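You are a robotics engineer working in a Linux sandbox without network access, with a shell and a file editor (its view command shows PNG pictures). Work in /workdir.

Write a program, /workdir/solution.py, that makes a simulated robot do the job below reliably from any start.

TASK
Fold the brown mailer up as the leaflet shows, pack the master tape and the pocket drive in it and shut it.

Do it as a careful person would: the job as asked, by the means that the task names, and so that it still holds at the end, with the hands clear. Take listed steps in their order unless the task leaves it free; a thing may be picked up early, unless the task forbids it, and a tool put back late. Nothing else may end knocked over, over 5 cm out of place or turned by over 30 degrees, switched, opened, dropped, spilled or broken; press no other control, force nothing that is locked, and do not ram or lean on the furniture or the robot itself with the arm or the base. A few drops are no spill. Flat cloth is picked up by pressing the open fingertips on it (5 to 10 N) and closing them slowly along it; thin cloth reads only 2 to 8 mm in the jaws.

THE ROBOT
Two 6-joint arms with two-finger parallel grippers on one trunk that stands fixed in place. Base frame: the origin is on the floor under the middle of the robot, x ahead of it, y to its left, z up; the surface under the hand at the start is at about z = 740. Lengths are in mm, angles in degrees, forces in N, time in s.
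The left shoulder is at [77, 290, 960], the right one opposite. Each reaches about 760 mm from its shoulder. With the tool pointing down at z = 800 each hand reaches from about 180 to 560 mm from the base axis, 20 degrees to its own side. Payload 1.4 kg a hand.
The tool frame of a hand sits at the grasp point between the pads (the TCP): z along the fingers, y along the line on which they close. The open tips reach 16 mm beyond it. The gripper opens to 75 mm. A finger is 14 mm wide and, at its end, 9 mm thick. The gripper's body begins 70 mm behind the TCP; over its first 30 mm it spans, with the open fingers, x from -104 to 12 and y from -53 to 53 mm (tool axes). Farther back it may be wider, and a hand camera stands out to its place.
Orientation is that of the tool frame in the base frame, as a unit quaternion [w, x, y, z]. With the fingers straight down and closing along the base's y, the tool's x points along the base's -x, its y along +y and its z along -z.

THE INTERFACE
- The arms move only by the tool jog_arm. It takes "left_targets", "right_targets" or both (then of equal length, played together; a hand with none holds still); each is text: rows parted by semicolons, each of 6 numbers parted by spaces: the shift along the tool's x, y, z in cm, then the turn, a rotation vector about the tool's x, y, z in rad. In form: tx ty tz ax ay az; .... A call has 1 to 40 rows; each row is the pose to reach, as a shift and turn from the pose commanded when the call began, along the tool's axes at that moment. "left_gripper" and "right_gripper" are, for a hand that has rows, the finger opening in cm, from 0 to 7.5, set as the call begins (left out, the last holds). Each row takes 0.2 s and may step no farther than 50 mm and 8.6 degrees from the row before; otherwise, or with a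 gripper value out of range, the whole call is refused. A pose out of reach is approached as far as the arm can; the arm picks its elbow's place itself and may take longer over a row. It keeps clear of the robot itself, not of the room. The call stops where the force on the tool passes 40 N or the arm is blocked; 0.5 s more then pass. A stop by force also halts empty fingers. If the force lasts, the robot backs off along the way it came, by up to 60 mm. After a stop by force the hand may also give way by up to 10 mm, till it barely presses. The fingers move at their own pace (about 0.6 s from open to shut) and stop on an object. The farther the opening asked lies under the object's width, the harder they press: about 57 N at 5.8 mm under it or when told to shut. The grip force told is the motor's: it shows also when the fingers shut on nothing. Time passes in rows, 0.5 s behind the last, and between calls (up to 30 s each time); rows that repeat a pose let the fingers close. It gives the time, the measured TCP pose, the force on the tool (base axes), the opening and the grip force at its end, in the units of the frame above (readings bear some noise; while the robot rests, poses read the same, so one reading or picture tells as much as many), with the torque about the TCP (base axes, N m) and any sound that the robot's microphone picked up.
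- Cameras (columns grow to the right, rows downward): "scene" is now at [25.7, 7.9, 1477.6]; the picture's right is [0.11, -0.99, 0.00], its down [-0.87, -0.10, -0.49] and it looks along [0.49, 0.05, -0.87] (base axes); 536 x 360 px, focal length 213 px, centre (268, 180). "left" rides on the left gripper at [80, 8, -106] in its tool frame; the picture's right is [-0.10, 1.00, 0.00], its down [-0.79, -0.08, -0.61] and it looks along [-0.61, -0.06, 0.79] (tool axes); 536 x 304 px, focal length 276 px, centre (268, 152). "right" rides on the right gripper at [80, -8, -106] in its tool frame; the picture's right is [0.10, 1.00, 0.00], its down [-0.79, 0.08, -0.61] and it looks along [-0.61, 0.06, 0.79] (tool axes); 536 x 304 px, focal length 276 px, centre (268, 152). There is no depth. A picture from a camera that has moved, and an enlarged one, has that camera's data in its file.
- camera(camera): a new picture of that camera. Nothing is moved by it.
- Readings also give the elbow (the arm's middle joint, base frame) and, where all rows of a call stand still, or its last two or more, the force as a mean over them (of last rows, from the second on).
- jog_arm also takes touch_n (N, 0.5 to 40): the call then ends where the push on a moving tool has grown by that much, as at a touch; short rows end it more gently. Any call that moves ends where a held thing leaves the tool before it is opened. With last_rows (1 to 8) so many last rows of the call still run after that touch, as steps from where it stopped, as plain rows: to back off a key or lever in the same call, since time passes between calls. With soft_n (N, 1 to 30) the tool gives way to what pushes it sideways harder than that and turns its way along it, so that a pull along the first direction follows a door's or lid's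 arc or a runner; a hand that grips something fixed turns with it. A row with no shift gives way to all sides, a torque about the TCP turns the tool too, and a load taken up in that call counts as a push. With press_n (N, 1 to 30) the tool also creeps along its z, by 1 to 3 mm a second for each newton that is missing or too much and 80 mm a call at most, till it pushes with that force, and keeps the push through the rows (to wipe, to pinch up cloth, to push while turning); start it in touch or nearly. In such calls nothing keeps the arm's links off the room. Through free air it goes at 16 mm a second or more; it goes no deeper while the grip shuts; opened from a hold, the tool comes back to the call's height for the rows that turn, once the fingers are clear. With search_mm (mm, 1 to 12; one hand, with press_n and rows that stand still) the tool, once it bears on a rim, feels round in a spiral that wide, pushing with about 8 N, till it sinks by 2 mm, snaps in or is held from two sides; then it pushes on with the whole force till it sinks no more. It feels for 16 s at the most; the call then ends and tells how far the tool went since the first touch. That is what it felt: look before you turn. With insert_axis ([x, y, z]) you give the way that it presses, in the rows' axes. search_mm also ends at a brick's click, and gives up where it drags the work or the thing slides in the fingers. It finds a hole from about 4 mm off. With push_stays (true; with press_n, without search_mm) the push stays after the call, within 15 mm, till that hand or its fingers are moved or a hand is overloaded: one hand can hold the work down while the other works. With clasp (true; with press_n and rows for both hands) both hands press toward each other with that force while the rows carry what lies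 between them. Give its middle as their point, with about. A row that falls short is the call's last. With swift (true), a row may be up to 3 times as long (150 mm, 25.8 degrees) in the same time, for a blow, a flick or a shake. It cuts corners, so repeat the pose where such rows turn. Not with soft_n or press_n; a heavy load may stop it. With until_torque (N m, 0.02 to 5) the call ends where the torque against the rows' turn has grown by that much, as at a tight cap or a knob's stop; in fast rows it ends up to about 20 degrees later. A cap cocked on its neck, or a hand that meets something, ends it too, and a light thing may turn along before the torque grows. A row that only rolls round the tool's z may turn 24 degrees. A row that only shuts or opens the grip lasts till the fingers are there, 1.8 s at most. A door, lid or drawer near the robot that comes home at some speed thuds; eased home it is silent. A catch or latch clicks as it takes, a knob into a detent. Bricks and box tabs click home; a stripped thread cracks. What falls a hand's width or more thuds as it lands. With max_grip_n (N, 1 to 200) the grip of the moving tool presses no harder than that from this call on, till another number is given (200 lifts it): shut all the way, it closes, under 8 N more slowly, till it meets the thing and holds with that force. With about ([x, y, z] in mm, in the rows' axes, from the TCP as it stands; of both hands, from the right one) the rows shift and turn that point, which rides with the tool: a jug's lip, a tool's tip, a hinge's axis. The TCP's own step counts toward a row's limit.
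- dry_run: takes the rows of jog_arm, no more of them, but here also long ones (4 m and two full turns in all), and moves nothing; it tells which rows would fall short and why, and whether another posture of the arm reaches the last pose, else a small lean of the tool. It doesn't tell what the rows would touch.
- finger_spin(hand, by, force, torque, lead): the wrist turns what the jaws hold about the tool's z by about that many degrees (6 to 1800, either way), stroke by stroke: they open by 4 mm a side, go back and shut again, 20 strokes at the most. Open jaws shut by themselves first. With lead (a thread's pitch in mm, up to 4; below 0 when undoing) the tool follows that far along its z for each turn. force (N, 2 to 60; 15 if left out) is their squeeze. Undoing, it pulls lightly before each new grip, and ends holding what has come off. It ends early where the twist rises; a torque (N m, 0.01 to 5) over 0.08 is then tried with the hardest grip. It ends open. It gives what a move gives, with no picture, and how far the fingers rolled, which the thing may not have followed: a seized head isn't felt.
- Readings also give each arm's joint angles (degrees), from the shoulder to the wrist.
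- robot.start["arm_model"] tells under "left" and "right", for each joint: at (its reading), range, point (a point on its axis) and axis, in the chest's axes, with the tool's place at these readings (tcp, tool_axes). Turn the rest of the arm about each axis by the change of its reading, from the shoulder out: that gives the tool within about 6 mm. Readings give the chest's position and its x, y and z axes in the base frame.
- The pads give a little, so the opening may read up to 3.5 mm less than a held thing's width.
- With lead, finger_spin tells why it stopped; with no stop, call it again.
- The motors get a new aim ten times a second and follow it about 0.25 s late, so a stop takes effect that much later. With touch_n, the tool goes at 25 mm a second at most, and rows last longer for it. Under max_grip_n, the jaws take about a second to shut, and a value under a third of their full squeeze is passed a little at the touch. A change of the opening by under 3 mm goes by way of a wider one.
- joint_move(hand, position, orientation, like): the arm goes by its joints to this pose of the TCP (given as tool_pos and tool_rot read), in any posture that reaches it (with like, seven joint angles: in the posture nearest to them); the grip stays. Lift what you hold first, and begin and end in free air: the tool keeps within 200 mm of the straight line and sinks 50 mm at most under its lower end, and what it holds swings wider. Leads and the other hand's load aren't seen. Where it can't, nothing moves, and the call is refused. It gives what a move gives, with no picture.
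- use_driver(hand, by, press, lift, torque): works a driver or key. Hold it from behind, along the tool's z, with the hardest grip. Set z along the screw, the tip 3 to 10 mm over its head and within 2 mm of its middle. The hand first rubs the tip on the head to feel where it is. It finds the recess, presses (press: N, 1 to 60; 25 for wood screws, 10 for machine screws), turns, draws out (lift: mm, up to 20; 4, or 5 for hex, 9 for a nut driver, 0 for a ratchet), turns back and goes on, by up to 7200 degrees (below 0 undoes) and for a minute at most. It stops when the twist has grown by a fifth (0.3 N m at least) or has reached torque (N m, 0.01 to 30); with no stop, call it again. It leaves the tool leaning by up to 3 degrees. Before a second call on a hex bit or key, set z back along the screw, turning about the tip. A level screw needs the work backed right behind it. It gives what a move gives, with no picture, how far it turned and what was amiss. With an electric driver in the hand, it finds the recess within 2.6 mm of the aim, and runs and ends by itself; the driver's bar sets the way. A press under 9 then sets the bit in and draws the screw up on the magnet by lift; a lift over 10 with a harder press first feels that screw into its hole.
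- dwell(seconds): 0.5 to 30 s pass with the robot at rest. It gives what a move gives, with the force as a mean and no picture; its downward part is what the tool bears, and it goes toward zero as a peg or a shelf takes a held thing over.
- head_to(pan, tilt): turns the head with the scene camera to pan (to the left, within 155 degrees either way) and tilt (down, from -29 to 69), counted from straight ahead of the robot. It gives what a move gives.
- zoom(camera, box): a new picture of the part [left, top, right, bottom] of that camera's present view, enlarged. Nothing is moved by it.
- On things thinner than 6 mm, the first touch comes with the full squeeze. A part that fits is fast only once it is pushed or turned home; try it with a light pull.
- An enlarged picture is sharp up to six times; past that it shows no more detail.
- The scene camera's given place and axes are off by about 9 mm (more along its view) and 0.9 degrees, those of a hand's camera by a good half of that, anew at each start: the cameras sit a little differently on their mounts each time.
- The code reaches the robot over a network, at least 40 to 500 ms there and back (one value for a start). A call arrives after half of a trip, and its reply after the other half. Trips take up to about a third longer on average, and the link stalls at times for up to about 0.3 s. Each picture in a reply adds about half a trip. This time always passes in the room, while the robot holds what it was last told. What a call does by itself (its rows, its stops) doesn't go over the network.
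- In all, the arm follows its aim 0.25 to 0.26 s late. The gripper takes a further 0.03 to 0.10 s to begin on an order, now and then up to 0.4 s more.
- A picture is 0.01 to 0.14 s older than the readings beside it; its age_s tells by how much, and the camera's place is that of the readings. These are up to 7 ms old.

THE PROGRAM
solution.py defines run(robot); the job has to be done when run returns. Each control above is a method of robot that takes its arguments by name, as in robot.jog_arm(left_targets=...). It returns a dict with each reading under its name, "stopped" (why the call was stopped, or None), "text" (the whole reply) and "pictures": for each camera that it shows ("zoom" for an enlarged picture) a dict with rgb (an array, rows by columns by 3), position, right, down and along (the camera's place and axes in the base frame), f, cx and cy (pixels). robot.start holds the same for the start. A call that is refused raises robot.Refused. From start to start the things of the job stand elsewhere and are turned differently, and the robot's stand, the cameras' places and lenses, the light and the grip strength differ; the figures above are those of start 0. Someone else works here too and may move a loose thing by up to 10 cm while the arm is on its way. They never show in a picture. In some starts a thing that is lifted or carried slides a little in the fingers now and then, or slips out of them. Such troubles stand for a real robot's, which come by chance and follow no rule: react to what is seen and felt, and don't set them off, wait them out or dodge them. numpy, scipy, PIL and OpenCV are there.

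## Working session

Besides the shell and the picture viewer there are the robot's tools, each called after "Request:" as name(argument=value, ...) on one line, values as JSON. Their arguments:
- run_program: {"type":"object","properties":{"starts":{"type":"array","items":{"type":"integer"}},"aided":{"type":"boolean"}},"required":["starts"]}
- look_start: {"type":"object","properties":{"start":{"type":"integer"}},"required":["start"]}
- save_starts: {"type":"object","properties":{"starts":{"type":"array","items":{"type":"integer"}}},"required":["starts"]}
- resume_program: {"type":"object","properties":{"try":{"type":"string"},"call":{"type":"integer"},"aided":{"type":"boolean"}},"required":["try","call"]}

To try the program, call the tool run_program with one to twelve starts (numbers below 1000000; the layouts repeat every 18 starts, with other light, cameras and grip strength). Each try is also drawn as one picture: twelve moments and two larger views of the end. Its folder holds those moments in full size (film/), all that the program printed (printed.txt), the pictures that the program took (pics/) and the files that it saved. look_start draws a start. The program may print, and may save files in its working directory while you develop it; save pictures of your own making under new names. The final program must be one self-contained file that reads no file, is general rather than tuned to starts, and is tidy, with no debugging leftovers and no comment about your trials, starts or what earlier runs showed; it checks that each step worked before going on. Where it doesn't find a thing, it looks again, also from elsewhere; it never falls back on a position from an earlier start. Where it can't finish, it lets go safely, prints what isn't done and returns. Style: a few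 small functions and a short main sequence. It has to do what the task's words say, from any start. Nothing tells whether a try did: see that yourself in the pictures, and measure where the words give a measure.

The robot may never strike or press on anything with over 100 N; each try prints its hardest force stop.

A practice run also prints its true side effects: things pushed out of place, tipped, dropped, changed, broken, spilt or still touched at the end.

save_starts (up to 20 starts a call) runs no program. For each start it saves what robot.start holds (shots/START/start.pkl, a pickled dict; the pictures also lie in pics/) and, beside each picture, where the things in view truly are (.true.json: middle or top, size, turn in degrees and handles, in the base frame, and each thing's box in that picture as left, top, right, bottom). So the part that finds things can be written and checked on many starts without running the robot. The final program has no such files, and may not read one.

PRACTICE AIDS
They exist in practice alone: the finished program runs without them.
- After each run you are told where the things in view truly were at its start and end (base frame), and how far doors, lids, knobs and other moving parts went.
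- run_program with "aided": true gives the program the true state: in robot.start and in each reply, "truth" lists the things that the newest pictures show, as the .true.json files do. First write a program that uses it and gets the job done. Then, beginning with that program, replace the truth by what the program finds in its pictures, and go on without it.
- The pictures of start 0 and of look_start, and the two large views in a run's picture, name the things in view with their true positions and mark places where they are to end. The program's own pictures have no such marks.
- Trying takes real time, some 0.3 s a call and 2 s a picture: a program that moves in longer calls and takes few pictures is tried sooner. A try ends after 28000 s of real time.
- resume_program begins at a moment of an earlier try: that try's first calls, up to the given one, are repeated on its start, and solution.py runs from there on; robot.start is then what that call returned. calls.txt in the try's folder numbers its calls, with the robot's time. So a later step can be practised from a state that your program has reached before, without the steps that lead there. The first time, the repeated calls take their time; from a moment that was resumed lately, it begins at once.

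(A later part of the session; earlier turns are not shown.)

View /workdir/pics/s.png

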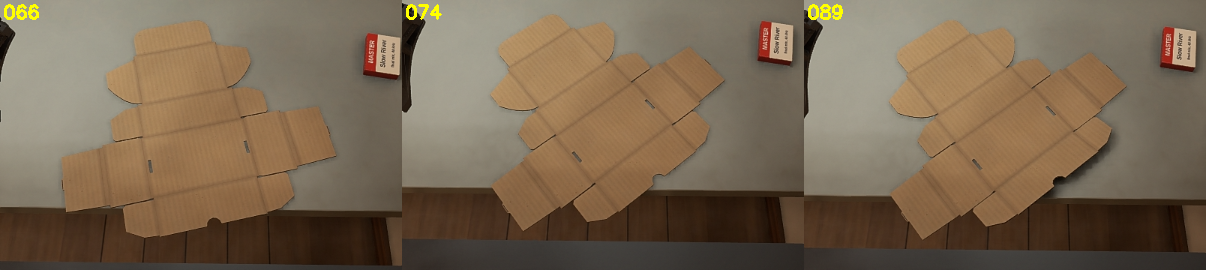

